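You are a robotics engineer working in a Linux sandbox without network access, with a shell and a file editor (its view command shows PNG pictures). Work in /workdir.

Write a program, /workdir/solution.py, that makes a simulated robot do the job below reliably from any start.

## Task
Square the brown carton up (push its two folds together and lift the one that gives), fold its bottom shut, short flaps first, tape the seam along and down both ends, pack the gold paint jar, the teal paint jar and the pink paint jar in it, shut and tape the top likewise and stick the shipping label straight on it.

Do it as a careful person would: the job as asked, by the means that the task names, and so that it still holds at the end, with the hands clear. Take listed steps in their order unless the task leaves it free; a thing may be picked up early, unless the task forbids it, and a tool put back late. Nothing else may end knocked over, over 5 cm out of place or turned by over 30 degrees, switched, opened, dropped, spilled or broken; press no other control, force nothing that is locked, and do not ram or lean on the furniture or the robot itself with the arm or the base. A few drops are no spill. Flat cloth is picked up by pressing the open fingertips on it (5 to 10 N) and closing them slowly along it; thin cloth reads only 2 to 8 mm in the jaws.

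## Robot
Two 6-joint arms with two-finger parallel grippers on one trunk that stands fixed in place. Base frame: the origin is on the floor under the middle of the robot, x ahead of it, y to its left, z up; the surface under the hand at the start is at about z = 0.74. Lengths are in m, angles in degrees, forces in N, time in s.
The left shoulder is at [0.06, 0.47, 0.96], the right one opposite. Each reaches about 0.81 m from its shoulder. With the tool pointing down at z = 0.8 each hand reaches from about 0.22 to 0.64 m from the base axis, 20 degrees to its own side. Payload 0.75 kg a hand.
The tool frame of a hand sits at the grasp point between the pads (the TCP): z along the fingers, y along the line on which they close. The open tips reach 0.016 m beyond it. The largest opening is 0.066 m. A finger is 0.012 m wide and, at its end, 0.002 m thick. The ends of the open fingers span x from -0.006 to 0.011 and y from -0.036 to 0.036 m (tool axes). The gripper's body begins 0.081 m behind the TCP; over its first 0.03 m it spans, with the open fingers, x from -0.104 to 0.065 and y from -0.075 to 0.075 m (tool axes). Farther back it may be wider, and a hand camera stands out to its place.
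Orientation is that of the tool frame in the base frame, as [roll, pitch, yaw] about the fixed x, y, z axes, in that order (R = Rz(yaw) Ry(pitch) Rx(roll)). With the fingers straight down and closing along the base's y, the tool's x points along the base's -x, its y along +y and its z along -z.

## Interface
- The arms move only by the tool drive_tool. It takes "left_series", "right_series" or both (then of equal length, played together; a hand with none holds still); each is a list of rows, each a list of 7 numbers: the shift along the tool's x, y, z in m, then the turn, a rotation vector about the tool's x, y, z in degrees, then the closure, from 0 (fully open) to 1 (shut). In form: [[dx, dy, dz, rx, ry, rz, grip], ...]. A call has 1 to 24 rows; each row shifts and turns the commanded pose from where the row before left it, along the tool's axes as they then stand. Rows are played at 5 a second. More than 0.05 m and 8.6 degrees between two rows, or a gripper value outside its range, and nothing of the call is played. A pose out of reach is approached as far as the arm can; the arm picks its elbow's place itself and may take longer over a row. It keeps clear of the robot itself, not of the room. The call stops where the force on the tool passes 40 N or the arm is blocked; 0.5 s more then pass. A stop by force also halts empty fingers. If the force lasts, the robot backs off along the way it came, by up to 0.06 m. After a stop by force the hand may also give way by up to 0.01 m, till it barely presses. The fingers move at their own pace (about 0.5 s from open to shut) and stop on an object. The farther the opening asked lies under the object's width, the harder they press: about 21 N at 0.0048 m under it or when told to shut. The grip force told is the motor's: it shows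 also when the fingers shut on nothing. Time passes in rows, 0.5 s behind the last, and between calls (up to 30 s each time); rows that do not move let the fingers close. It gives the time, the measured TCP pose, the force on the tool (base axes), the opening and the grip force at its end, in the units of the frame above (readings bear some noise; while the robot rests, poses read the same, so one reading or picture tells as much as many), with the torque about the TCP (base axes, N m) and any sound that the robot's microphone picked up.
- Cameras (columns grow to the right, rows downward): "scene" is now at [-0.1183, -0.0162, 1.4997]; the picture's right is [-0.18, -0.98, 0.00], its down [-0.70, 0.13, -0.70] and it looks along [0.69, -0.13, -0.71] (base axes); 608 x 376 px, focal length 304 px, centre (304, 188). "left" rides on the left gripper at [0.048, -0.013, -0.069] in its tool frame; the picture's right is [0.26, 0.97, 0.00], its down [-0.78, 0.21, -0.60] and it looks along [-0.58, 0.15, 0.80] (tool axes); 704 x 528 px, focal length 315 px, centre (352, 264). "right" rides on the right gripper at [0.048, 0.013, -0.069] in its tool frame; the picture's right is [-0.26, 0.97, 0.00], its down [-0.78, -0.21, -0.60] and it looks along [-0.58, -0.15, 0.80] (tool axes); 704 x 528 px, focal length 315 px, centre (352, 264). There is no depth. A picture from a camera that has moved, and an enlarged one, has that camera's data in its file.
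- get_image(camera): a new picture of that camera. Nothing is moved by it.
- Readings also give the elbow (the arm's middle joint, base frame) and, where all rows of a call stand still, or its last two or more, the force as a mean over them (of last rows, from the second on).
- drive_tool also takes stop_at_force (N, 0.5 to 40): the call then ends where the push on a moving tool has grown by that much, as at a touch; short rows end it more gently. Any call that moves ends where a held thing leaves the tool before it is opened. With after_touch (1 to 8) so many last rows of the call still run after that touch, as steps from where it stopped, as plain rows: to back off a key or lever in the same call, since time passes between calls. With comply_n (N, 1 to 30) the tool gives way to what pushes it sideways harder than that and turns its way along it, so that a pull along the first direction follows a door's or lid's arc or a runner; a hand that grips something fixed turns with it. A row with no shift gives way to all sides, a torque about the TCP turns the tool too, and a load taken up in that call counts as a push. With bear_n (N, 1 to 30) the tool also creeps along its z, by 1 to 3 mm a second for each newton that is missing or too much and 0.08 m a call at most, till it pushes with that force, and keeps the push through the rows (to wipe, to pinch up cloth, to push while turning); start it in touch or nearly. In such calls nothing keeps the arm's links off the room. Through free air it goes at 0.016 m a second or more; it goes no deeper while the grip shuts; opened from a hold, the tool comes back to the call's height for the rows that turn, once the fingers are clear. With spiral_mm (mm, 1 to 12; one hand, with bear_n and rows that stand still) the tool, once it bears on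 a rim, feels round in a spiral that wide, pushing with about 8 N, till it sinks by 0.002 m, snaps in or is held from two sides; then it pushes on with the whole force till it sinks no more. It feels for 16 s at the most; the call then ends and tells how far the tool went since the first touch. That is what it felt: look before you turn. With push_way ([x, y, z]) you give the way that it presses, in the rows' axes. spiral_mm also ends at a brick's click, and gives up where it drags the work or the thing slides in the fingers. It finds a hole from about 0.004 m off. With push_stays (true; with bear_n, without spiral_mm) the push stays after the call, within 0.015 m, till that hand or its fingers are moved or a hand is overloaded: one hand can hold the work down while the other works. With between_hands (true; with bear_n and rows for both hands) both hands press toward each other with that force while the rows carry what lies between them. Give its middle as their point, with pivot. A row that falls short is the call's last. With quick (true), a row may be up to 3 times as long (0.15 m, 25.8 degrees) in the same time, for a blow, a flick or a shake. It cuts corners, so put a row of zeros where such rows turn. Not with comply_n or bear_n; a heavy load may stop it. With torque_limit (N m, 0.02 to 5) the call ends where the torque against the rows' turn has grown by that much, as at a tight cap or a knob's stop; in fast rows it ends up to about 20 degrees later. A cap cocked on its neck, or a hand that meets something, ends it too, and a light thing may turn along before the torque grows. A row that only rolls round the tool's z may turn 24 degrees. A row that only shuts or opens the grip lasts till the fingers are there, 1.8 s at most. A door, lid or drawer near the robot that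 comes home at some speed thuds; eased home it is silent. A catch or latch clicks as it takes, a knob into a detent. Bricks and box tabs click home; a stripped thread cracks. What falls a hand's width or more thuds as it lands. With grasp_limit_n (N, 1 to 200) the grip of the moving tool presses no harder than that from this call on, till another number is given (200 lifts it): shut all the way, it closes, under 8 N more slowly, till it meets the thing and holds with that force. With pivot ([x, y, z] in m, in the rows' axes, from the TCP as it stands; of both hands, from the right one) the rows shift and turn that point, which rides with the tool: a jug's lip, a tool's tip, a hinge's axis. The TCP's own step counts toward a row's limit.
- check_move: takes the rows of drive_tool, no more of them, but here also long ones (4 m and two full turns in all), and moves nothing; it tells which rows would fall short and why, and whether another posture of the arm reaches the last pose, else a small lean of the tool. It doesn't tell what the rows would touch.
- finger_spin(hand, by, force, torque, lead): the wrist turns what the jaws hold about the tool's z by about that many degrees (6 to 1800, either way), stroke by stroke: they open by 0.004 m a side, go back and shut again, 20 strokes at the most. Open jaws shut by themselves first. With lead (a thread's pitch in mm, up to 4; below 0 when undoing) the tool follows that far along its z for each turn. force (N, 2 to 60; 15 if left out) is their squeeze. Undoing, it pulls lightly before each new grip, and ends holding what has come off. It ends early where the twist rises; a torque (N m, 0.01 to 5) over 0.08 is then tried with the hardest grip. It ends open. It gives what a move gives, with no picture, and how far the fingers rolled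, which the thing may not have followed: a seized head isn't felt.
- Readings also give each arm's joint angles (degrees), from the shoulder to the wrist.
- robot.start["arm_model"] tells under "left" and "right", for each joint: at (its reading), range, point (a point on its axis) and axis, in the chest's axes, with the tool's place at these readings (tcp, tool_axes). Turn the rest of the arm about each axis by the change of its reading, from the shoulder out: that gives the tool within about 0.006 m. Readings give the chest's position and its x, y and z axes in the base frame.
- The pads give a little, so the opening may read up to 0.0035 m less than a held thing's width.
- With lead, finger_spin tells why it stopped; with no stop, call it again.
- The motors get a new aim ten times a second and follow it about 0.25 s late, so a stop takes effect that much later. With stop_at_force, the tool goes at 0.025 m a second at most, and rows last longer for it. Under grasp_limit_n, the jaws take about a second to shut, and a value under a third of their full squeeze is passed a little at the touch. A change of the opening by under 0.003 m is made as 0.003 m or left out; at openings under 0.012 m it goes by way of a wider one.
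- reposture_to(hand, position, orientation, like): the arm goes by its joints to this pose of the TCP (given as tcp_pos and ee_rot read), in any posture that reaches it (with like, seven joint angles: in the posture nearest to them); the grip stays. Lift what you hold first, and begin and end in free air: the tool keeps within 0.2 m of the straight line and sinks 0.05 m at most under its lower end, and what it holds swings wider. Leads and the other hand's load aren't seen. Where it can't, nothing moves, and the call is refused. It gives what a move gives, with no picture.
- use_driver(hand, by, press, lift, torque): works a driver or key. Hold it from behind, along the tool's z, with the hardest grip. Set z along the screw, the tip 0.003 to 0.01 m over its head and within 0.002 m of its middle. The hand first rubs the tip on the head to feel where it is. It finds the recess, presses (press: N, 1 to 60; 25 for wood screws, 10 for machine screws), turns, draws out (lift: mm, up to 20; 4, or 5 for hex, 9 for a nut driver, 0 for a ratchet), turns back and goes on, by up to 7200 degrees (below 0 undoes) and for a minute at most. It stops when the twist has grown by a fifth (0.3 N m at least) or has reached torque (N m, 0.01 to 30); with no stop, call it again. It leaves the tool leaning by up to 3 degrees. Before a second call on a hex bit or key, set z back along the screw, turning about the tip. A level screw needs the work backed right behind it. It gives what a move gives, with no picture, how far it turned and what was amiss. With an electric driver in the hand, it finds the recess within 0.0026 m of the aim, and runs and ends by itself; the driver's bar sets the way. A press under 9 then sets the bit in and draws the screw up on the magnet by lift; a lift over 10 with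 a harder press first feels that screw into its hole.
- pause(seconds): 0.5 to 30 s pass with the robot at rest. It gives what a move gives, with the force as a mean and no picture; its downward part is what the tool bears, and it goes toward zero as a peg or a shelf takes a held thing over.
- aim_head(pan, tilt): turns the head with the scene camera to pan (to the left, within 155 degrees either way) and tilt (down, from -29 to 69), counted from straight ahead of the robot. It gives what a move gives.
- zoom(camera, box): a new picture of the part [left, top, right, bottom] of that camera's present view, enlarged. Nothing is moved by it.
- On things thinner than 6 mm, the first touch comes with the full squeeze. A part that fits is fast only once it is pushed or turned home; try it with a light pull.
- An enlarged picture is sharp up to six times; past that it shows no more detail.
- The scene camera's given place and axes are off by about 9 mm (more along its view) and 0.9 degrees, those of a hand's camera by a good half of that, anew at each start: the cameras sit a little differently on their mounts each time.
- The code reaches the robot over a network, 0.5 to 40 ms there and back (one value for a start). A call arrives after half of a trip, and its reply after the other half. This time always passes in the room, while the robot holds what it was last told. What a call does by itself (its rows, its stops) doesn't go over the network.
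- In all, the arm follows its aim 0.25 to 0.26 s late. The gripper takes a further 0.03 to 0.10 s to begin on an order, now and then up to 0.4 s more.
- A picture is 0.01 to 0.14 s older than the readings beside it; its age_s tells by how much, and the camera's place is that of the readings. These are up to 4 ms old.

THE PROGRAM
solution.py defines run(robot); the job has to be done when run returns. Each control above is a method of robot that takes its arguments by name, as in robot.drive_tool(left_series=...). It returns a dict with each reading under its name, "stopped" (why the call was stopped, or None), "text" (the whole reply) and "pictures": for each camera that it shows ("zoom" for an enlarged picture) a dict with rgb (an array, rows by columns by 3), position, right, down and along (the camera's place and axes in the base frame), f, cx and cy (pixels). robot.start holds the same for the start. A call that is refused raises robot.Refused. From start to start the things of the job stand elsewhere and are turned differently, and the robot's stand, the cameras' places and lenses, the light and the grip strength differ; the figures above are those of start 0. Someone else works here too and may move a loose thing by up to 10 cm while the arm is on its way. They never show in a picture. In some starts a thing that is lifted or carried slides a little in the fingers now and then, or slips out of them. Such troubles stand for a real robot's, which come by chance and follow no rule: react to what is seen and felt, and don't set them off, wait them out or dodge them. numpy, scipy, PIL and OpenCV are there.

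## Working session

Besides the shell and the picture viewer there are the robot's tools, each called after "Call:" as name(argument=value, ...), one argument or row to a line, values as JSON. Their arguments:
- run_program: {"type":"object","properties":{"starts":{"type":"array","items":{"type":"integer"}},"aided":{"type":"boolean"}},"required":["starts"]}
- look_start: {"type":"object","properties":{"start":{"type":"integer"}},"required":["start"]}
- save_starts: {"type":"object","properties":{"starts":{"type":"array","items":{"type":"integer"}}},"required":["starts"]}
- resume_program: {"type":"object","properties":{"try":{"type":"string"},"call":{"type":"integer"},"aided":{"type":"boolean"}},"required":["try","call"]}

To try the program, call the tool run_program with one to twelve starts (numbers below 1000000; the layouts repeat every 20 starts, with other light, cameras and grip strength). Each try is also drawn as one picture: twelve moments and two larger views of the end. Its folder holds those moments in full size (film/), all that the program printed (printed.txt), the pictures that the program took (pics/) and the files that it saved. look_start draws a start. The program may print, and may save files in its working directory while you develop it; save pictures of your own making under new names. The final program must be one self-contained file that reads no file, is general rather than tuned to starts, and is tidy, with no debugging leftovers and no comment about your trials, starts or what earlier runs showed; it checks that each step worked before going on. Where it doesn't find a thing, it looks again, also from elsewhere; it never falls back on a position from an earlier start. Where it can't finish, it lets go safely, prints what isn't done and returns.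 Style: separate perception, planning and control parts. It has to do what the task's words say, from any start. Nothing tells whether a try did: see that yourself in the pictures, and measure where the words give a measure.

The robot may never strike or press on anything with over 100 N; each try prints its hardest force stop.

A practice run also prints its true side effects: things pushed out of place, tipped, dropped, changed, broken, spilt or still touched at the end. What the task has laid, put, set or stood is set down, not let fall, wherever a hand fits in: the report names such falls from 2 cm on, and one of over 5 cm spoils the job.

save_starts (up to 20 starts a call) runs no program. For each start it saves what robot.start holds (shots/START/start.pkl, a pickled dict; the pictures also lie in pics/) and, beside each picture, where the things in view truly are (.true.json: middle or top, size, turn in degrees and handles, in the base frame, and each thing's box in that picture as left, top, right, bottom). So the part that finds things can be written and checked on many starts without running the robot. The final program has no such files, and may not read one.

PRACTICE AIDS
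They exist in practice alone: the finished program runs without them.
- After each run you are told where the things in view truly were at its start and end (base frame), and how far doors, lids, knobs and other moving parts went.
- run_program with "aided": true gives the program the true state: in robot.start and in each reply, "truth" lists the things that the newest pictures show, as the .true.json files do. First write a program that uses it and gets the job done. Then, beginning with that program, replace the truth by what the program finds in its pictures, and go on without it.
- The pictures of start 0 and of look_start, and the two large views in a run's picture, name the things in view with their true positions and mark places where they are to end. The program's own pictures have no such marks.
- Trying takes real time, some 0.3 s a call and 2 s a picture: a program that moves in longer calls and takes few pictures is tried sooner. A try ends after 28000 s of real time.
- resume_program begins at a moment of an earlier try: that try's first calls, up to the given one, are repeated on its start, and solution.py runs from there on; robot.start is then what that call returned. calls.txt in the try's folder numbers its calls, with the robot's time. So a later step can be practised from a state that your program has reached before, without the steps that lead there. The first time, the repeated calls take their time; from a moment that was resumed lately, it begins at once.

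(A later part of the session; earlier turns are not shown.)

Call:
run_program(
  starts=[66,83,99,100,112,117,73,89,121,123,127,135],
  aided=true,
)

```text
start 66: the program ran to its end; ended at 1541 s after 805 calls; force stops 2, the hardest at 40 N; side effects: none; picture: runs/112_start66/film.png
truly, at the start (base frame, m): brown carton middle [0.368, -0.191, 0.742], turned -72.0 degrees; gold paint jar middle [0.335, -0.01, 0.772], turned -80.0 degrees; brown carton inside top [0.328, -0.204, 0.818], turned -72.0 degrees; teal paint jar middle [0.349, 0.176, 0.772], turned 82.0 degrees; pink paint jar middle [0.419, 0.08, 0.772], turned -131.0 degrees; shipping label middle [0.548, 0.093, 0.815], turned -92.0 degrees; brown carton left wall middle [0.357, -0.157, 0.748], turned to 2.0 degrees (shut 90.0, open 0.0); brown carton left bottom flap middle [0.279, -0.184, 0.748], turned to 0.0 degrees (shut 90.0, open 0.0); brown carton front bottom flap middle [0.286, -0.218, 0.742], turned to 0.0 degrees (shut 90.0, open 0.0); brown carton left top flap middle [0.435, -0.131, 0.748], turned to 0.0 degrees (shut 90.0, open 0.0); brown carton back wall middle [0.415, -0.333, 0.751], turned to 178.0 degrees (shut 90.0, open 0.0); brown carton front top flap middle [0.45, -0.163, 0.742], turned to 0.0 degrees (shut 90.0, open 0.0); purple t-shirt middle [0.399, 0.303, 0.761], its own corners (two of the hem, then the upper outer ends) [[0.356, 0.295, 0.745], [0.342, 0.322, 0.742], [0.385, 0.258, 0.741], [0.342, 0.377, 0.741]], the middle of its top edge [0.438, 0.292, 0.746], 27% lying open; brown carton back bottom flap middle [0.334, -0.36, 0.751], turned to 0.0 degrees (shut 90.0, open 0.0); brown carton back top flap middle [0.497, -0.306,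 0.751], turned to 0.0 degrees (shut 90.0, open 0.0); label feeder middle [0.574, 0.092, 0.777], turned -92.0 degrees
truly, at the end (base frame, m): brown carton middle [0.432, -0.047, 0.79], turned -38.0 degrees; gold paint jar middle [0.416, -0.067, 0.776], turned -25.0 degrees; teal paint jar middle [0.355, -0.149, 0.775], turned 155.0 degrees; pink paint jar middle [0.392, -0.117, 0.775], turned -57.0 degrees; shipping label middle [0.402, -0.083, 0.84], turned -127.0 degrees
truly, parts that move: brown carton left wall turns from 90 (shut) to 0 (open) degrees: 2 at the start, 2 to 134.3 on the way, 88.9 at the end; brown carton left bottom flap turns from 90 (shut) to 0 (open) degrees: 0 at the start, -10.7 to 172 on the way, 89.7 at the end; brown carton front bottom flap turns from 90 (shut) to 0 (open) degrees: 0 at the start, -1.5 to 90.5 on the way, 89.9 at the end; brown carton left top flap turns from 90 (shut) to 0 (open) degrees: 0 at the start, -7.6 to 172 on the way, 101.1 at the end; brown carton back wall turns from 90 (shut) to 0 (open) degrees: 178 at the start, 45.7 to 178 on the way, 91.1 at the end; brown carton front top flap turns from 90 (shut) to 0 (open) degrees: 0 at the start, -3.2 to 90 on the way, 89.9 at the end; brown carton back bottom flap turns from 90 (shut) to 0 (open) degrees: 0 at the start, -1.5 to 90.4 on the way, 89.9 at the end; brown carton back top flap turns from 90 (shut) to 0 (open) degrees: 0 at the start, 0 to 90.9 on the way, 90.1 at the end
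Trying to square the carton: the carton is not square.
Trying to fold the bottom's short flaps: a hand met something.
Trying to fold the bottom's short flaps: a short flap was not pinched.
Trying to fold the bottom's short flaps: a short flap was not pinched.
Trying to tip the carton on its side: a hand met something.
Trying to shut and tape the top: the tape tore off.

start 83: the program ran to its end; ended at 1217 s after 647 calls; force stops 1, the hardest at 44 N; side effects: none; picture: runs/112_start83/film.png
truly, at the start (base frame, m): brown carton middle [0.384, -0.034, 0.742], turned -114.0 degrees; gold paint jar middle [0.442, 0.161, 0.772], turned 173.0 degrees; brown carton inside top [0.345, -0.017, 0.818], turned -114.0 degrees; teal paint jar middle [0.394, 0.262, 0.772], turned -50.0 degrees; pink paint jar middle [0.309, 0.227, 0.772], turned 51.0 degrees; shipping label middle [0.557, 0.248, 0.815], turned -104.0 degrees; brown carton left wall middle [0.398, -0.002, 0.748], turned to 2.0 degrees (shut 90.0, open 0.0); brown carton left bottom flap middle [0.323, 0.032, 0.748], turned to 0.0 degrees (shut 90.0, open 0.0); brown carton front bottom flap middle [0.305, 0.001, 0.742], turned to 0.0 degrees (shut 90.0, open 0.0); brown carton back wall middle [0.323, -0.171, 0.751], turned to 178.0 degrees (shut 90.0, open 0.0); brown carton left top flap middle [0.473, -0.035, 0.748], turned to 0.0 degrees (shut 90.0, open 0.0); brown carton front top flap middle [0.463, -0.069, 0.742], turned to 0.0 degrees (shut 90.0, open 0.0); brown carton back bottom flap middle [0.244, -0.135, 0.751], turned to 0.0 degrees (shut 90.0, open 0.0); brown carton back top flap middle [0.402, -0.206, 0.751], turned to 0.0 degrees (shut 90.0, open 0.0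); carton leaflet middle [0.636, -0.09, 0.873], turned -91.0 degrees; purple t-shirt middle [0.349, 0.453, 0.761], its own corners (two of the hem, then the upper outer ends) [[0.306, 0.445, 0.745], [0.292, 0.472, 0.742], [0.335, 0.408, 0.741], [0.292, 0.526, 0.741]], the middle of its top edge [0.388, 0.442, 0.746], 27% lying open
truly, at the end (base frame, m): brown carton middle [0.385, -0.067, 0.79], turned -36.0 degrees; gold paint jar middle [0.357, -0.089, 0.776], turned -146.0 degrees; teal paint jar middle [0.305, -0.166, 0.775], turned 21.0 degrees; pink paint jar middle [0.341, -0.135, 0.775], turned 99.0 degrees; shipping label middle [0.356, -0.105, 0.84], turned -125.0 degrees
truly, parts that move: brown carton left wall turns from 90 (shut) to 0 (open) degrees: 2 at the start, 2 to 134 on the way, 89.1 at the end; brown carton left bottom flap turns from 90 (shut) to 0 (open) degrees: 0 at the start, -7.8 to 172 on the way, 89.7 at the end; brown carton front bottom flap turns from 90 (shut) to 0 (open) degrees: 0 at the start, 0 to 90.4 on the way, 89.9 at the end; brown carton back wall turns from 90 (shut) to 0 (open) degrees: 178 at the start, 46 to 178 on the way, 90.9 at the end; brown carton left top flap turns from 90 (shut) to 0 (open) degrees: 0 at the start, -8.2 to 172 on the way, 91.5 at the end; brown carton front top flap turns from 90 (shut) to 0 (open) degrees: 0 at the start, -1.6 to 90.4 on the way, 90.4 at the end; brown carton back bottom flap turns from 90 (shut) to 0 (open) degrees: 0 at the start, 0 to 90.4 on the way, 89.9 at the end; brown carton back top flap turns from 90 (shut) to 0 (open) degrees: 0 at the start, 0 to 90.1 on the way, 89.6 at the end
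Trying to tip the carton on its side: a hand met something.

start 99: the program ran to its end; ended at 1471 s after 775 calls; force stops 0; side effects: none; picture: runs/112_start99/film.png
truly, at the start (base frame, m): brown carton middle [0.411, -0.256, 0.742], turned -92.0 degrees; gold paint jar middle [0.484, 0.01, 0.772], turned 166.0 degrees; brown carton inside top [0.369, -0.254, 0.818], turned -92.0 degrees; teal paint jar middle [0.323, 0.04, 0.772], turned -159.0 degrees; pink paint jar middle [0.318, -0.069, 0.772], turned -52.0 degrees; shipping label middle [0.612, 0.053, 0.815], turned -103.0 degrees; brown carton left wall middle [0.413, -0.221, 0.748], turned to 2.0 degrees (shut 90.0, open 0.0); brown carton left top flap middle [0.495, -0.224, 0.748], turned to 0.0 degrees (shut 90.0, open 0.0); brown carton front top flap middle [0.498, -0.259, 0.742], turned to 0.0 degrees (shut 90.0, open 0.0); brown carton back wall middle [0.406, -0.406, 0.751], turned to 178.0 degrees (shut 90.0, open 0.0); carton leaflet middle [0.668, -0.263, 0.873], turned -90.0 degrees; brown carton back top flap middle [0.492, -0.409, 0.751], turned to 0.0 degrees (shut 90.0, open 0.0); brown carton left bottom flap middle [0.33, -0.218, 0.748], turned to 0.0 degrees (shut 90.0, open 0.0); brown carton front bottom flap middle [0.325, -0.253, 0.742], turned to 0.0 degrees (shut 90.0, open 0.0); purple t-shirt middle [0.399, 0.253, 0.761], its own corners (two of the hem, then the upper outer ends) [[0.356, 0.245, 0.745], [0.342, 0.272, 0.742], [0.385, 0.208, 0.741], [0.342, 0.326, 0.741]], the middle of its top edge [0.438, 0.242, 0.746], 27% lying open; brown carton back bottom flap middle [0.319, -0.402, 0.751], turned to 0.0 degrees (shut 90.0, open 0.0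)
truly, at the end (base frame, m): brown carton middle [0.422, -0.046, 0.79], turned -30.0 degrees; gold paint jar middle [0.407, -0.071, 0.776], turned -84.0 degrees; teal paint jar middle [0.346, -0.148, 0.775], turned -78.0 degrees; pink paint jar middle [0.384, -0.114, 0.775], turned 32.0 degrees; shipping label middle [0.391, -0.082, 0.84], turned -120.0 degrees
truly, parts that move: brown carton left wall turns from 90 (shut) to 0 (open) degrees: 2 at the start, 2 to 135 on the way, 92 at the end; brown carton left top flap turns from 90 (shut) to 0 (open) degrees: 0 at the start, -7.5 to 172 on the way, 91.1 at the end; brown carton front top flap turns from 90 (shut) to 0 (open) degrees: 0 at the start, -0.8 to 90.4 on the way, 90.3 at the end; brown carton back wall turns from 90 (shut) to 0 (open) degrees: 178 at the start, 45 to 178 on the way, 88 at the end; brown carton back top flap turns from 90 (shut) to 0 (open) degrees: 0 at the start, -0.5 to 90.4 on the way, 89.6 at the end; brown carton left bottom flap turns from 90 (shut) to 0 (open) degrees: 0 at the start, -8.1 to 172 on the way, 89.7 at the end; brown carton front bottom flap turns from 90 (shut) to 0 (open) degrees: 0 at the start, 0 to 90.3 on the way, 89.9 at the end; brown carton back bottom flap turns from 90 (shut) to 0 (open) degrees: 0 at the start, -0.1 to 90.3 on the way, 89.9 at the end
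Trying to square the carton: the carton is not square.
Trying to shut and tape the top: the tape tore off.

start 100: the program ran to its end; ended at 1309 s after 684 calls; force stops 0; side effects: none; picture: runs/112_start100/film.png
truly, at the start (base frame, m): brown carton middle [0.302, -0.197, 0.742], turned -87.0 degrees; gold paint jar middle [0.435, 0.032, 0.772], turned -5.0 degrees; brown carton inside top [0.26, -0.199, 0.818], turned -87.0 degrees; teal paint jar middle [0.349, 0.06, 0.772], turned 4.0 degrees; pink paint jar middle [0.36, -0.034, 0.772], turned -32.0 degrees; shipping label middle [0.536, 0.032, 0.815], turned -88.0 degrees; carton leaflet middle [0.637, -0.276, 0.873], turned -94.0 degrees; brown carton back top flap middle [0.396, -0.342, 0.751], turned to 0.0 degrees (shut 90.0, open 0.0); purple t-shirt middle [0.349, 0.253, 0.761], its own corners (two of the hem, then the upper outer ends) [[0.306, 0.245, 0.745], [0.292, 0.272, 0.742], [0.335, 0.208, 0.741], [0.292, 0.326, 0.741]], the middle of its top edge [0.388, 0.242, 0.746], 27% lying open; label feeder middle [0.562, 0.032, 0.777], turned -88.0 degrees; brown carton front top flap middle [0.388, -0.192, 0.742], turned to 0.0 degrees (shut 90.0, open 0.0); brown carton back wall middle [0.309, -0.346, 0.751], turned to 178.0 degrees (shut 90.0, open 0.0); brown carton left top flap middle [0.382, -0.157, 0.748], turned to 0.0 degrees (shut 90.0, open 0.0); brown carton left wall middle [0.3, -0.162, 0.748], turned to 2.0 degrees (shut 90.0, open 0.0); brown carton back bottom flap middle [0.223, -0.351, 0.751], turned to 0.0 degrees (shut 90.0, open 0.0); brown carton left bottom flap middle [0.217, -0.166, 0.748], turned to 0.0 degrees (shut 90.0, open 0.0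)
truly, at the end (base frame, m): brown carton middle [0.408, -0.064, 0.79], turned -43.0 degrees; gold paint jar middle [0.39, -0.085, 0.775], turned 115.0 degrees; teal paint jar middle [0.32, -0.155, 0.775], turned 71.0 degrees; pink paint jar middle [0.357, -0.126, 0.775], turned 43.0 degrees; shipping label middle [0.381, -0.096, 0.839], turned -134.0 degrees
truly, parts that move: brown carton back top flap turns from 90 (shut) to 0 (open) degrees: 0 at the start, -1.8 to 91.2 on the way, 90.5 at the end; brown carton front top flap turns from 90 (shut) to 0 (open) degrees: 0 at the start, -0.7 to 91.2 on the way, 91.1 at the end; brown carton back wall turns from 90 (shut) to 0 (open) degrees: 178 at the start, 47 to 178 on the way, 90.2 at the end; brown carton left top flap turns from 90 (shut) to 0 (open) degrees: 0 at the start, -8.5 to 172 on the way, 103.1 at the end; brown carton left wall turns from 90 (shut) to 0 (open) degrees: 2 at the start, 2 to 133 on the way, 89.8 at the end; brown carton back bottom flap turns from 90 (shut) to 0 (open) degrees: 0 at the start, 0 to 91.1 on the way, 90 at the end; brown carton left bottom flap turns from 90 (shut) to 0 (open) degrees: 0 at the start, -7.6 to 172 on the way, 98.2 at the end; brown carton front bottom flap turns from 90 (shut) to 0 (open) degrees: 0 at the start, -0.1 to 91.2 on the way, 90 at the end
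Trying to shut and tape the bottom: the tape did not stick to the far wall.

start 112: the program ran to its end; ended at 1219 s after 641 calls; force stops 0; side effects: none; picture: runs/112_start112/film.png
truly, at the start (base frame, m): gold paint jar middle [0.311, 0.158, 0.772], turned 25.0 degrees; brown carton inside top [0.265, -0.036, 0.818], turned -69.0 degrees; teal paint jar middle [0.426, 0.141, 0.772], turned -95.0 degrees; pink paint jar middle [0.306, 0.26, 0.772], turned 46.0 degrees; shipping label middle [0.577, 0.158, 0.815], turned -72.0 degrees; brown carton back wall middle [0.357, -0.161, 0.751], turned to 178.0 degrees (shut 90.0, open 0.0); brown carton left wall middle [0.292, 0.012, 0.748], turned to 2.0 degrees (shut 90.0, open 0.0); brown carton front top flap middle [0.385, 0.009, 0.742], turned to 0.0 degrees (shut 90.0, open 0.0); brown carton back top flap middle [0.438, -0.131, 0.751], turned to 0.0 degrees (shut 90.0, open 0.0); brown carton left top flap middle [0.369, 0.041, 0.748], turned to 0.0 degrees (shut 90.0, open 0.0); brown carton front bottom flap middle [0.223, -0.052, 0.742], turned to 0.0 degrees (shut 90.0, open 0.0); brown carton back bottom flap middle [0.276, -0.192, 0.751], turned to 0.0 degrees (shut 90.0, open 0.0); brown carton left bottom flap middle [0.214, -0.017, 0.748], turned to 0.0 degrees (shut 90.0, open 0.0); purple t-shirt middle [0.349, 0.403, 0.761], its own corners (two of the hem, then the upper outer ends) [[0.306, 0.395, 0.745], [0.292, 0.422, 0.742], [0.335, 0.358, 0.741], [0.292, 0.476, 0.741]], the middle of its top edge [0.388, 0.392, 0.746], 27% lying open; carton leaflet middle [0.647, -0.15, 0.873], turned -90.0 degrees; label feeder middle [0.601, 0.167, 0.777], turned -72.0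 degrees
truly, at the end (base frame, m): brown carton middle [0.415, -0.053, 0.79], turned -39.0 degrees; gold paint jar middle [0.396, -0.072, 0.776], turned 137.0 degrees; teal paint jar middle [0.331, -0.149, 0.775], turned -28.0 degrees; pink paint jar middle [0.368, -0.119, 0.775], turned 116.0 degrees; shipping label middle [0.38, -0.084, 0.84], turned -128.0 degrees
truly, parts that move: brown carton back wall turns from 90 (shut) to 0 (open) degrees: 178 at the start, 48 to 178 on the way, 90.1 at the end; brown carton left wall turns from 90 (shut) to 0 (open) degrees: 2 at the start, 2 to 132 on the way, 89.9 at the end; brown carton front top flap turns from 90 (shut) to 0 (open) degrees: 0 at the start, -0.4 to 90.8 on the way, 90.7 at the end; brown carton back top flap turns from 90 (shut) to 0 (open) degrees: 0 at the start, 0 to 90.6 on the way, 89.9 at the end; brown carton left top flap turns from 90 (shut) to 0 (open) degrees: 0 at the start, -7.1 to 172 on the way, 96.3 at the end; brown carton front bottom flap turns from 90 (shut) to 0 (open) degrees: 0 at the start, 0 to 90.5 on the way, 89.9 at the end; brown carton back bottom flap turns from 90 (shut) to 0 (open) degrees: 0 at the start, 0 to 90.6 on the way, 89.9 at the end; brown carton left bottom flap turns from 90 (shut) to 0 (open) degrees: 0 at the start, -8.7 to 172 on the way, 89.7 at the end

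start 117: the program ran to its end; ended at 1195 s after 632 calls; force stops 0; side effects: none; picture: runs/112_start117/film.png
truly, at the start (base frame, m): brown carton middle [0.423, -0.124, 0.742], turned -101.0 degrees; gold paint jar middle [0.38, 0.093, 0.772], turned -106.0 degrees; brown carton inside top [0.382, -0.116, 0.818], turned -101.0 degrees; teal paint jar middle [0.482, 0.119, 0.772], turned -28.0 degrees; pink paint jar middle [0.42, 0.202, 0.772], turned 53.0 degrees; shipping label middle [0.6, 0.162, 0.815], turned -101.0 degrees; brown carton left bottom flap middle [0.349, -0.074, 0.748], turned to 0.0 degrees (shut 90.0, open 0.0); brown carton front bottom flap middle [0.338, -0.108, 0.742], turned to 0.0 degrees (shut 90.0, open 0.0); purple t-shirt middle [0.399, 0.403, 0.761], its own corners (two of the hem, then the upper outer ends) [[0.356, 0.395, 0.745], [0.342, 0.422, 0.742], [0.385, 0.358, 0.741], [0.342, 0.476, 0.741]], the middle of its top edge [0.438, 0.392, 0.746], 27% lying open; brown carton left wall middle [0.43, -0.089, 0.748], turned to 2.0 degrees (shut 90.0, open 0.0); brown carton back bottom flap middle [0.31, -0.255, 0.751], turned to 0.0 degrees (shut 90.0, open 0.0); brown carton left top flap middle [0.511, -0.105, 0.748], turned to 0.0 degrees (shut 90.0, open 0.0); brown carton back wall middle [0.395, -0.271, 0.751], turned to 178.0 degrees (shut 90.0, open 0.0); brown carton front top flap middle [0.508, -0.14, 0.742], turned to 0.0 degrees (shut 90.0, open 0.0); label feeder middle [0.625, 0.157, 0.777], turned -101.0 degrees; brown carton back top flap middle [0.48, -0.287, 0.751], turned to 0.0 degrees (shut 90.0, open 0.0)
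truly, at the end (base frame, m): brown carton middle [0.438, -0.052, 0.79], turned -37.0 degrees; gold paint jar middle [0.427, -0.076, 0.775], turned -13.0 degrees; teal paint jar middle [0.362, -0.155, 0.776], turned 36.0 degrees; pink paint jar middle [0.399, -0.118, 0.775], turned 115.0 degrees; shipping label middle [0.406, -0.091, 0.84], turned -127.0 degrees
truly, parts that move: brown carton left bottom flap turns from 90 (shut) to 0 (open) degrees: 0 at the start, -10.2 to 172 on the way, 89.7 at the end; brown carton front bottom flap turns from 90 (shut) to 0 (open) degrees: 0 at the start, -0.7 to 90.4 on the way, 89.9 at the end; brown carton left wall turns from 90 (shut) to 0 (open) degrees: 2 at the start, 2 to 134.8 on the way, 89.3 at the end; brown carton back bottom flap turns from 90 (shut) to 0 (open) degrees: 0 at the start, 0 to 90.4 on the way, 89.9 at the end; brown carton left top flap turns from 90 (shut) to 0 (open) degrees: 0 at the start, -8.3 to 172 on the way, 94.1 at the end; brown carton back wall turns from 90 (shut) to 0 (open) degrees: 178 at the start, 45.2 to 178 on the way, 90.7 at the end; brown carton front top flap turns from 90 (shut) to 0 (open) degrees: 0 at the start, -0.8 to 90.2 on the way, 90.1 at the end; brown carton back top flap turns from 90 (shut) to 0 (open) degrees: 0 at the start, -0.3 to 90.6 on the way, 89.8 at the end
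Trying to square the carton: the carton is not square.

start 73: the program ran to its end; ended at 1164 s after 634 calls; force stops 0; side effects: none; picture: runs/112_start73/film.png
truly, at the start (base frame, m): brown carton middle [0.478, -0.125, 0.742], turned -90.0 degrees; gold paint jar middle [0.353, 0.177, 0.772], turned 94.0 degrees; brown carton inside top [0.436, -0.125, 0.818], turned -90.0 degrees; teal paint jar middle [0.439, 0.2, 0.772], turned -26.0 degrees; pink paint jar middle [0.432, 0.059, 0.772], turned 178.0 degrees; shipping label middle [0.62, 0.13, 0.815], turned -90.0 degrees; brown carton left bottom flap middle [0.396, -0.09, 0.748], turned to 0.0 degrees (shut 90.0, open 0.0); brown carton front bottom flap middle [0.392, -0.125, 0.742], turned to 0.0 degrees (shut 90.0, open 0.0); brown carton left wall middle [0.478, -0.09, 0.748], turned to 2.0 degrees (shut 90.0, open 0.0); brown carton back bottom flap middle [0.392, -0.275, 0.751], turned to 0.0 degrees (shut 90.0, open 0.0); brown carton back wall middle [0.478, -0.275, 0.751], turned to 178.0 degrees (shut 90.0, open 0.0); brown carton left top flap middle [0.56, -0.09, 0.748], turned to 0.0 degrees (shut 90.0, open 0.0); purple t-shirt middle [0.449, 0.353, 0.761], its own corners (two of the hem, then the upper outer ends) [[0.406, 0.345, 0.745], [0.392, 0.372, 0.742], [0.435, 0.308, 0.741], [0.392, 0.426, 0.741]], the middle of its top edge [0.488, 0.342, 0.746], 27% lying open; brown carton front top flap middle [0.564, -0.125, 0.742], turned to 0.0 degrees (shut 90.0, open 0.0)
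truly, at the end (base frame, m): brown carton middle [0.427, -0.048, 0.79], turned -36.0 degrees; gold paint jar middle [0.408, -0.068, 0.776], turned -118.0 degrees; teal paint jar middle [0.344, -0.145, 0.775], turned -34.0 degrees; pink paint jar middle [0.38, -0.113, 0.775], turned -100.0 degrees; shipping label middle [0.393, -0.081, 0.841], turned -125.0 degrees
truly, parts that move: brown carton left bottom flap turns from 90 (shut) to 0 (open) degrees: 0 at the start, -10.3 to 162.4 on the way, 92.8 at the end; brown carton front bottom flap turns from 90 (shut) to 0 (open) degrees: 0 at the start, 0 to 90.4 on the way, 89.9 at the end; brown carton left wall turns from 90 (shut) to 0 (open) degrees: 2 at the start, 2 to 133 on the way, 91.3 at the end; brown carton back bottom flap turns from 90 (shut) to 0 (open) degrees: 0 at the start, 0 to 90.6 on the way, 89.9 at the end; brown carton back wall turns from 90 (shut) to 0 (open) degrees: 178 at the start, 47 to 178 on the way, 88.7 at the end; brown carton left top flap turns from 90 (shut) to 0 (open) degrees: 0 at the start, -8.2 to 172 on the way, 92.9 at the end; brown carton front top flap turns from 90 (shut) to 0 (open) degrees: 0 at the start, -0.7 to 90.5 on the way, 90.4 at the end; brown carton back top flap turns from 90 (shut) to 0 (open) degrees: 0 at the start, -0.2 to 90 on the way, 89.4 at the end

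start 89: the program ran to its end; ended at 1231 s after 641 calls; force stops 0; side effects: none; picture: runs/112_start89/film.png
truly, at the start (base frame, m): brown carton middle [0.398, -0.108, 0.742], turned -103.0 degrees; gold paint jar middle [0.366, 0.097, 0.772], turned -163.0 degrees; brown carton inside top [0.357, -0.099, 0.818], turned -103.0 degrees; teal paint jar middle [0.286, 0.204, 0.772], turned -113.0 degrees; pink paint jar middle [0.41, 0.192, 0.772], turned -81.0 degrees; shipping label middle [0.55, 0.098, 0.815], turned -63.0 degrees; brown carton left bottom flap middle [0.326, -0.056, 0.748], turned to 0.0 degrees (shut 90.0, open 0.0); brown carton front bottom flap middle [0.314, -0.09, 0.742], turned to 0.0 degrees (shut 90.0, open 0.0); brown carton left wall middle [0.406, -0.074, 0.748], turned to 2.0 degrees (shut 90.0, open 0.0); brown carton back bottom flap middle [0.281, -0.236, 0.751], turned to 0.0 degrees (shut 90.0, open 0.0); brown carton back wall middle [0.365, -0.255, 0.751], turned to 178.0 degrees (shut 90.0, open 0.0); purple t-shirt middle [0.349, 0.353, 0.761], its own corners (two of the hem, then the upper outer ends) [[0.306, 0.345, 0.745], [0.292, 0.372, 0.742], [0.335, 0.308, 0.741], [0.292, 0.426, 0.741]], the middle of its top edge [0.388, 0.342, 0.746], 27% lying open; brown carton left top flap middle [0.486, -0.092, 0.748], turned to 0.0 degrees (shut 90.0, open 0.0); brown carton front top flap middle [0.482, -0.127, 0.742], turned to 0.0 degrees (shut 90.0, open 0.0); label feeder middle [0.573, 0.11, 0.777], turned -63.0 degrees; brown carton back top flap middle [0.45, -0.274, 0.751], turned to 0.0 degrees (shut 90.0, open 0.0)
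truly, at the end (base frame, m): brown carton middle [0.41, -0.066, 0.79], turned -39.0 degrees; gold paint jar middle [0.385, -0.083, 0.776], turned -19.0 degrees; teal paint jar middle [0.321, -0.158, 0.775], turned -44.0 degrees; pink paint jar middle [0.359, -0.124, 0.775], turned -15.0 degrees; shipping label middle [0.382, -0.095, 0.84], turned -129.0 degrees
truly, parts that move: brown carton left bottom flap turns from 90 (shut) to 0 (open) degrees: 0 at the start, -9.7 to 172 on the way, 98.1 at the end; brown carton front bottom flap turns from 90 (shut) to 0 (open) degrees: 0 at the start, 0 to 90.7 on the way, 90 at the end; brown carton left wall turns from 90 (shut) to 0 (open) degrees: 2 at the start, 2 to 131.7 on the way, 91.5 at the end; brown carton back bottom flap turns from 90 (shut) to 0 (open) degrees: 0 at the start, -0.5 to 90.8 on the way, 90 at the end; brown carton back wall turns from 90 (shut) to 0 (open) degrees: 178 at the start, 48.3 to 178 on the way, 88.5 at the end; brown carton left top flap turns from 90 (shut) to 0 (open) degrees: 0 at the start, -9.9 to 172 on the way, 101.4 at the end; brown carton front top flap turns from 90 (shut) to 0 (open) degrees: 0 at the start, -0.2 to 90.8 on the way, 90.8 at the end; brown carton back top flap turns from 90 (shut) to 0 (open) degrees: 0 at the start, -0.9 to 90.8 on the way, 90 at the end
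Trying to move the gold jar aside: the jar was moved.

start 121: the program ran to its end; ended at 1178 s after 620 calls; force stops 0; side effects: none; picture: runs/112_start121/film.png
truly, at the start (base frame, m): brown carton middle [0.41, -0.223, 0.742], turned -99.0 degrees; gold paint jar middle [0.353, 0.092, 0.772], turned 133.0 degrees; brown carton inside top [0.368, -0.216, 0.818], turned -99.0 degrees; teal paint jar middle [0.503, 0.153, 0.772], turned 133.0 degrees; pink paint jar middle [0.468, -0.009, 0.772], turned -176.0 degrees; shipping label middle [0.622, 0.057, 0.815], turned -99.0 degrees; brown carton left bottom flap middle [0.334, -0.175, 0.748], turned to 0.0 degrees (shut 90.0, open 0.0); brown carton front bottom flap middle [0.325, -0.209, 0.742], turned to 0.0 degrees (shut 90.0, open 0.0); brown carton left wall middle [0.416, -0.189, 0.748], turned to 2.0 degrees (shut 90.0, open 0.0); purple t-shirt middle [0.399, 0.303, 0.761], its own corners (two of the hem, then the upper outer ends) [[0.356, 0.295, 0.745], [0.342, 0.322, 0.742], [0.385, 0.258, 0.741], [0.342, 0.376, 0.741]], the middle of its top edge [0.438, 0.292, 0.746], 27% lying open; brown carton left top flap middle [0.497, -0.202, 0.748], turned to 0.0 degrees (shut 90.0, open 0.0); brown carton back bottom flap middle [0.3, -0.357, 0.751], turned to 0.0 degrees (shut 90.0, open 0.0); brown carton front top flap middle [0.495, -0.238, 0.742], turned to 0.0 degrees (shut 90.0, open 0.0); brown carton back wall middle [0.385, -0.371, 0.751], turned to 178.0 degrees (shut 90.0, open 0.0); label feeder middle [0.647, 0.053, 0.777], turned -99.0 degrees; brown carton back top flap middle [0.471, -0.385, 0.751], turned to 0.0 degrees (shut 90.0, open 0.0)
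truly, at the end (base frame, m): brown carton middle [0.431, -0.053, 0.79], turned -38.0 degrees; gold paint jar middle [0.411, -0.071, 0.775], turned -134.0 degrees; teal paint jar middle [0.35, -0.151, 0.775], turned -167.0 degrees; pink paint jar middle [0.385, -0.114, 0.775], turned -101.0 degrees; shipping label middle [0.402, -0.089, 0.84], turned -128.0 degrees
truly, parts that move: brown carton left bottom flap turns from 90 (shut) to 0 (open) degrees: 0 at the start, -8.8 to 172 on the way, 98.7 at the end; brown carton front bottom flap turns from 90 (shut) to 0 (open) degrees: 0 at the start, 0 to 91.1 on the way, 90 at the end; brown carton left wall turns from 90 (shut) to 0 (open) degrees: 2 at the start, 2 to 130.8 on the way, 89.8 at the end; brown carton left top flap turns from 90 (shut) to 0 (open) degrees: 0 at the start, -6.8 to 172 on the way, 93.3 at the end; brown carton back bottom flap turns from 90 (shut) to 0 (open) degrees: 0 at the start, 0 to 91.1 on the way, 90 at the end; brown carton front top flap turns from 90 (shut) to 0 (open) degrees: 0 at the start, -0.6 to 90.5 on the way, 90.5 at the end; brown carton back wall turns from 90 (shut) to 0 (open) degrees: 178 at the start, 49.2 to 178 on the way, 90.2 at the end; brown carton back top flap turns from 90 (shut) to 0 (open) degrees: 0 at the start, -0.5 to 90.5 on the way, 89.8 at the end

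start 123: the program ran to its end; ended at 1486 s after 797 calls; force stops 1, the hardest at 44 N; side effects: none; picture: runs/112_start123/film.png
truly, at the start (base frame, m): brown carton middle [0.384, -0.034, 0.742], turned -114.0 degrees; gold paint jar middle [0.442, 0.161, 0.772], turned 173.0 degrees; brown carton inside top [0.345, -0.016, 0.818], turned -114.0 degrees; teal paint jar middle [0.394, 0.262, 0.772], turned -50.0 degrees; pink paint jar middle [0.309, 0.227, 0.772], turned 51.0 degrees; shipping label middle [0.557, 0.248, 0.815], turned -104.0 degrees; brown carton left wall middle [0.398, -0.001, 0.748], turned to 2.0 degrees (shut 90.0, open 0.0); brown carton left bottom flap middle [0.323, 0.032, 0.748], turned to 0.0 degrees (shut 90.0, open 0.0); brown carton front bottom flap middle [0.305, 0.002, 0.742], turned to 0.0 degrees (shut 90.0, open 0.0); brown carton left top flap middle [0.473, -0.035, 0.748], turned to 0.0 degrees (shut 90.0, open 0.0); brown carton front top flap middle [0.463, -0.069, 0.742], turned to 0.0 degrees (shut 90.0, open 0.0); brown carton back wall middle [0.323, -0.17, 0.751], turned to 178.0 degrees (shut 90.0, open 0.0); brown carton back bottom flap middle [0.244, -0.135, 0.751], turned to 0.0 degrees (shut 90.0, open 0.0); brown carton back top flap middle [0.402, -0.206, 0.751], turned to 0.0 degrees (shut 90.0, open 0.0); carton leaflet middle [0.636, -0.09, 0.873], turned -91.0 degrees; purple t-shirt middle [0.349, 0.453, 0.761], its own corners (two of the hem, then the upper outer ends) [[0.306, 0.445, 0.745], [0.292, 0.472, 0.742], [0.335, 0.408, 0.741], [0.292, 0.527, 0.741]], the middle of its top edge [0.388, 0.442, 0.746], 27% lying open
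truly, at the end (base frame, m): brown carton middle [0.407, -0.072, 0.79], turned -34.0 degrees; gold paint jar middle [0.38, -0.092, 0.776], turned -96.0 degrees; teal paint jar middle [0.326, -0.171, 0.775], turned 24.0 degrees; pink paint jar middle [0.365, -0.14, 0.775], turned 123.0 degrees; shipping label middle [0.377, -0.104, 0.84], turned -123.0 degrees
truly, parts that move: brown carton left wall turns from 90 (shut) to 0 (open) degrees: 2 at the start, 2 to 133.8 on the way, 89.9 at the end; brown carton left bottom flap turns from 90 (shut) to 0 (open) degrees: 0 at the start, -8.6 to 172 on the way, 98 at the end; brown carton front bottom flap turns from 90 (shut) to 0 (open) degrees: 0 at the start, 0 to 91.1 on the way, 89.9 at the end; brown carton left top flap turns from 90 (shut) to 0 (open) degrees: 0 at the start, -8.2 to 172 on the way, 93.4 at the end; brown carton front top flap turns from 90 (shut) to 0 (open) degrees: 0 at the start, -2.3 to 90.8 on the way, 90.5 at the end; brown carton back wall turns from 90 (shut) to 0 (open) degrees: 178 at the start, 46.2 to 178 on the way, 90.1 at the end; brown carton back bottom flap turns from 90 (shut) to 0 (open) degrees: 0 at the start, 0 to 91.1 on the way, 89.9 at the end; brown carton back top flap turns from 90 (shut) to 0 (open) degrees: 0 at the start, -0.3 to 90.7 on the way, 89.6 at the end
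Trying to tip the carton on its side: a hand met something.
Trying to pack the gold jar: the jar was moved.
Trying to shut and tape the top: a hand could not reach its place.

start 127: the program ran to its end; ended at 1236 s after 666 calls; force stops 0; side effects: none; picture: runs/112_start127/film.png
truly, at the start (base frame, m): brown carton middle [0.383, -0.164, 0.742], turned -100.0 degrees; gold paint jar middle [0.291, 0.005, 0.772], turned 151.0 degrees; brown carton inside top [0.341, -0.157, 0.818], turned -100.0 degrees; teal paint jar middle [0.441, 0.114, 0.772], turned -15.0 degrees; pink paint jar middle [0.451, 0.014, 0.772], turned -36.0 degrees; shipping label middle [0.567, 0.008, 0.815], turned -98.0 degrees; brown carton left wall middle [0.389, -0.13, 0.748], turned to 2.0 degrees (shut 90.0, open 0.0); brown carton left bottom flap middle [0.308, -0.115, 0.748], turned to 0.0 degrees (shut 90.0, open 0.0); brown carton back wall middle [0.356, -0.312, 0.751], turned to 178.0 degrees (shut 90.0, open 0.0); brown carton front bottom flap middle [0.298, -0.149, 0.742], turned to 0.0 degrees (shut 90.0, open 0.0); brown carton left top flap middle [0.47, -0.144, 0.748], turned to 0.0 degrees (shut 90.0, open 0.0); brown carton front top flap middle [0.468, -0.18, 0.742], turned to 0.0 degrees (shut 90.0, open 0.0); brown carton back bottom flap middle [0.271, -0.297, 0.751], turned to 0.0 degrees (shut 90.0, open 0.0); purple t-shirt middle [0.349, 0.253, 0.761], its own corners (two of the hem, then the upper outer ends) [[0.306, 0.245, 0.745], [0.292, 0.272, 0.742], [0.335, 0.208, 0.741], [0.292, 0.327, 0.741]], the middle of its top edge [0.388, 0.242, 0.746], 27% lying open; brown carton back top flap middle [0.441, -0.327, 0.751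], turned to 0.0 degrees (shut 90.0, open 0.0); carton leaflet middle [0.633, -0.294, 0.873], turned -89.0 degrees
truly, at the end (base frame, m): brown carton middle [0.419, -0.057, 0.79], turned -34.0 degrees; gold paint jar middle [0.399, -0.081, 0.776], turned -74.0 degrees; teal paint jar middle [0.34, -0.157, 0.775], turned 17.0 degrees; pink paint jar middle [0.376, -0.125, 0.775], turned 19.0 degrees; shipping label middle [0.384, -0.093, 0.841], turned -124.0 degrees
truly, parts that move: brown carton left wall turns from 90 (shut) to 0 (open) degrees: 2 at the start, 2 to 132.4 on the way, 91.9 at the end; brown carton left bottom flap turns from 90 (shut) to 0 (open) degrees: 0 at the start, -10.8 to 172 on the way, 89.7 at the end; brown carton back wall turns from 90 (shut) to 0 (open) degrees: 178 at the start, 47.6 to 178 on the way, 88.1 at the end; brown carton front bottom flap turns from 90 (shut) to 0 (open) degrees: 0 at the start, 0 to 90 on the way, 89.9 at the end; brown carton left top flap turns from 90 (shut) to 0 (open) degrees: 0 at the start, -7.5 to 172 on the way, 93.1 at the end; brown carton front top flap turns from 90 (shut) to 0 (open) degrees: 0 at the start, -1.5 to 90.4 on the way, 90.4 at the end; brown carton back bottom flap turns from 90 (shut) to 0 (open) degrees: 0 at the start, 0 to 90.4 on the way, 89.9 at the end; brown carton back top flap turns from 90 (shut) to 0 (open) degrees: 0 at the start, -1 to 90 on the way, 89.4 at the end
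Trying to move the gold jar aside: the jar was moved.

start 135: the program ran to its end; ended at 324 s after 152 calls; force stops 0; side effects: none; picture: runs/112_start135/film.png
truly, at the start (base frame, m): brown carton middle [0.376, -0.257, 0.742], turned -94.0 degrees; gold paint jar middle [0.358, -0.051, 0.772], turned -14.0 degrees; brown carton inside top [0.334, -0.255, 0.818], turned -94.0 degrees; teal paint jar middle [0.417, 0.106, 0.772], turned 7.0 degrees; pink paint jar middle [0.443, -0.056, 0.772], turned 131.0 degrees; shipping label middle [0.587, 0.065, 0.815], turned -83.0 degrees; purple t-shirt middle [0.399, 0.253, 0.761], its own corners (two of the hem, then the upper outer ends) [[0.356, 0.245, 0.745], [0.342, 0.272, 0.742], [0.385, 0.208, 0.741], [0.342, 0.327, 0.741]], the middle of its top edge [0.438, 0.242, 0.746], 27% lying open; brown carton left wall middle [0.378, -0.222, 0.748], turned to 2.0 degrees (shut 90.0, open 0.0); brown carton left bottom flap middle [0.296, -0.217, 0.748], turned to 0.0 degrees (shut 90.0, open 0.0); brown carton front bottom flap middle [0.29, -0.252, 0.742], turned to 0.0 degrees (shut 90.0, open 0.0); brown carton left top flap middle [0.46, -0.227, 0.748], turned to 0.0 degrees (shut 90.0, open 0.0); brown carton front top flap middle [0.462, -0.263, 0.742], turned to 0.0 degrees (shut 90.0, open 0.0); label feeder middle [0.613, 0.068, 0.777], turned -83.0 degrees; brown carton back wall middle [0.367, -0.407, 0.751], turned to 178.0 degrees (shut 90.0, open 0.0); brown carton back bottom flap middle [0.28, -0.401, 0.751], turned to 0.0 degrees (shut 90.0, open 0.0); brown carton back top flap middle [0.453, -0.412, 0.751], turned to 0.0 degrees (shut 90.0, open 0.0)
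truly, at the end (base frame, m): brown carton middle [0.443, -0.248, 0.789], turned -134.0 degrees; gold paint jar middle [0.372, 0.443, 0.772], turned 41.0 degrees; pink paint jar middle [0.475, 0.446, 0.772], turned -179.0 degrees; shipping label middle [0.587, 0.065, 0.815], turned -83.0 degrees
truly, parts that move: brown carton left wall turns from 90 (shut) to 0 (open) degrees: 2 at the start, 2 to 30.7 on the way, 16.9 at the end; brown carton left bottom flap turns from 90 (shut) to 0 (open) degrees: 0 at the start, 0 to 0 on the way, 0 at the end; brown carton front bottom flap turns from 90 (shut) to 0 (open) degrees: 0 at the start, 0 to 0.3 on the way, 0.3 at the end; brown carton left top flap turns from 90 (shut) to 0 (open) degrees: 0 at the start, 0 to 0.3 on the way, 0.3 at the end; brown carton front top flap turns from 90 (shut) to 0 (open) degrees: 0 at the start, 0 to 0.4 on the way, 0.3 at the end; brown carton back wall turns from 90 (shut) to 0 (open) degrees: 178 at the start, 149.3 to 178 on the way, 163.1 at the end; brown carton back bottom flap turns from 90 (shut) to 0 (open) degrees: 0 at the start, 0 to 0.9 on the way, 0.9 at the end; brown carton back top flap turns from 90 (shut) to 0 (open) degrees: 0 at the start, 0 to 1 on the way, 1 at the end
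Trying to open the carton: a hand could not reach its place.
Trying to open the carton: a hand could not reach its place.
Trying to open the carton: a hand could not reach its place.
Trying to open the carton: a hand could not reach its place.
```

```bash
cd /workdir; grep -E "SAYS|GAVE|END|CRASH" runs/112_start135/log.txt | cut -c1-220; ls runs/112_start135; cat tools/l.sh
```

```text
>> SAYS Trying to open the carton: a hand could not reach its place.
>> SAYS Trying to open the carton: a hand could not reach its place.
>> SAYS Trying to open the carton: a hand could not reach its place.
>> SAYS Trying to open the carton: a hand could not reach its place.
=== GAVE UP
calls.txt
film
film.png
log.txt
pics
printed.txt
seen.pkl
solution.py
st_0.pkl
st_1.pkl
st_2.pkl
st_3.pkl
st_4.pkl
truth.pkl
#!/bin/bash
# l.sh run [step regexp] [grep] : condensed log; run = NNN or NNN_startS
cd /workdir; R=runs/$1; [ -d $R ] || R=$(ls -d runs/$1* | head -1)
awk -v s="^=== (${2:-[0-9]+}) " '/^===/{on=($0~s)||/END|GAVE|CRASH/} on' $R/log.txt | grep -vE "zoom|get_image|plan_shove" | grep -E "${3:-.}" | sed -E 's/ +$//; s/ +/ /g; s/ w(66.[01]|65.[58]|0.0)//g' | cut -c1-${W:-230}
```

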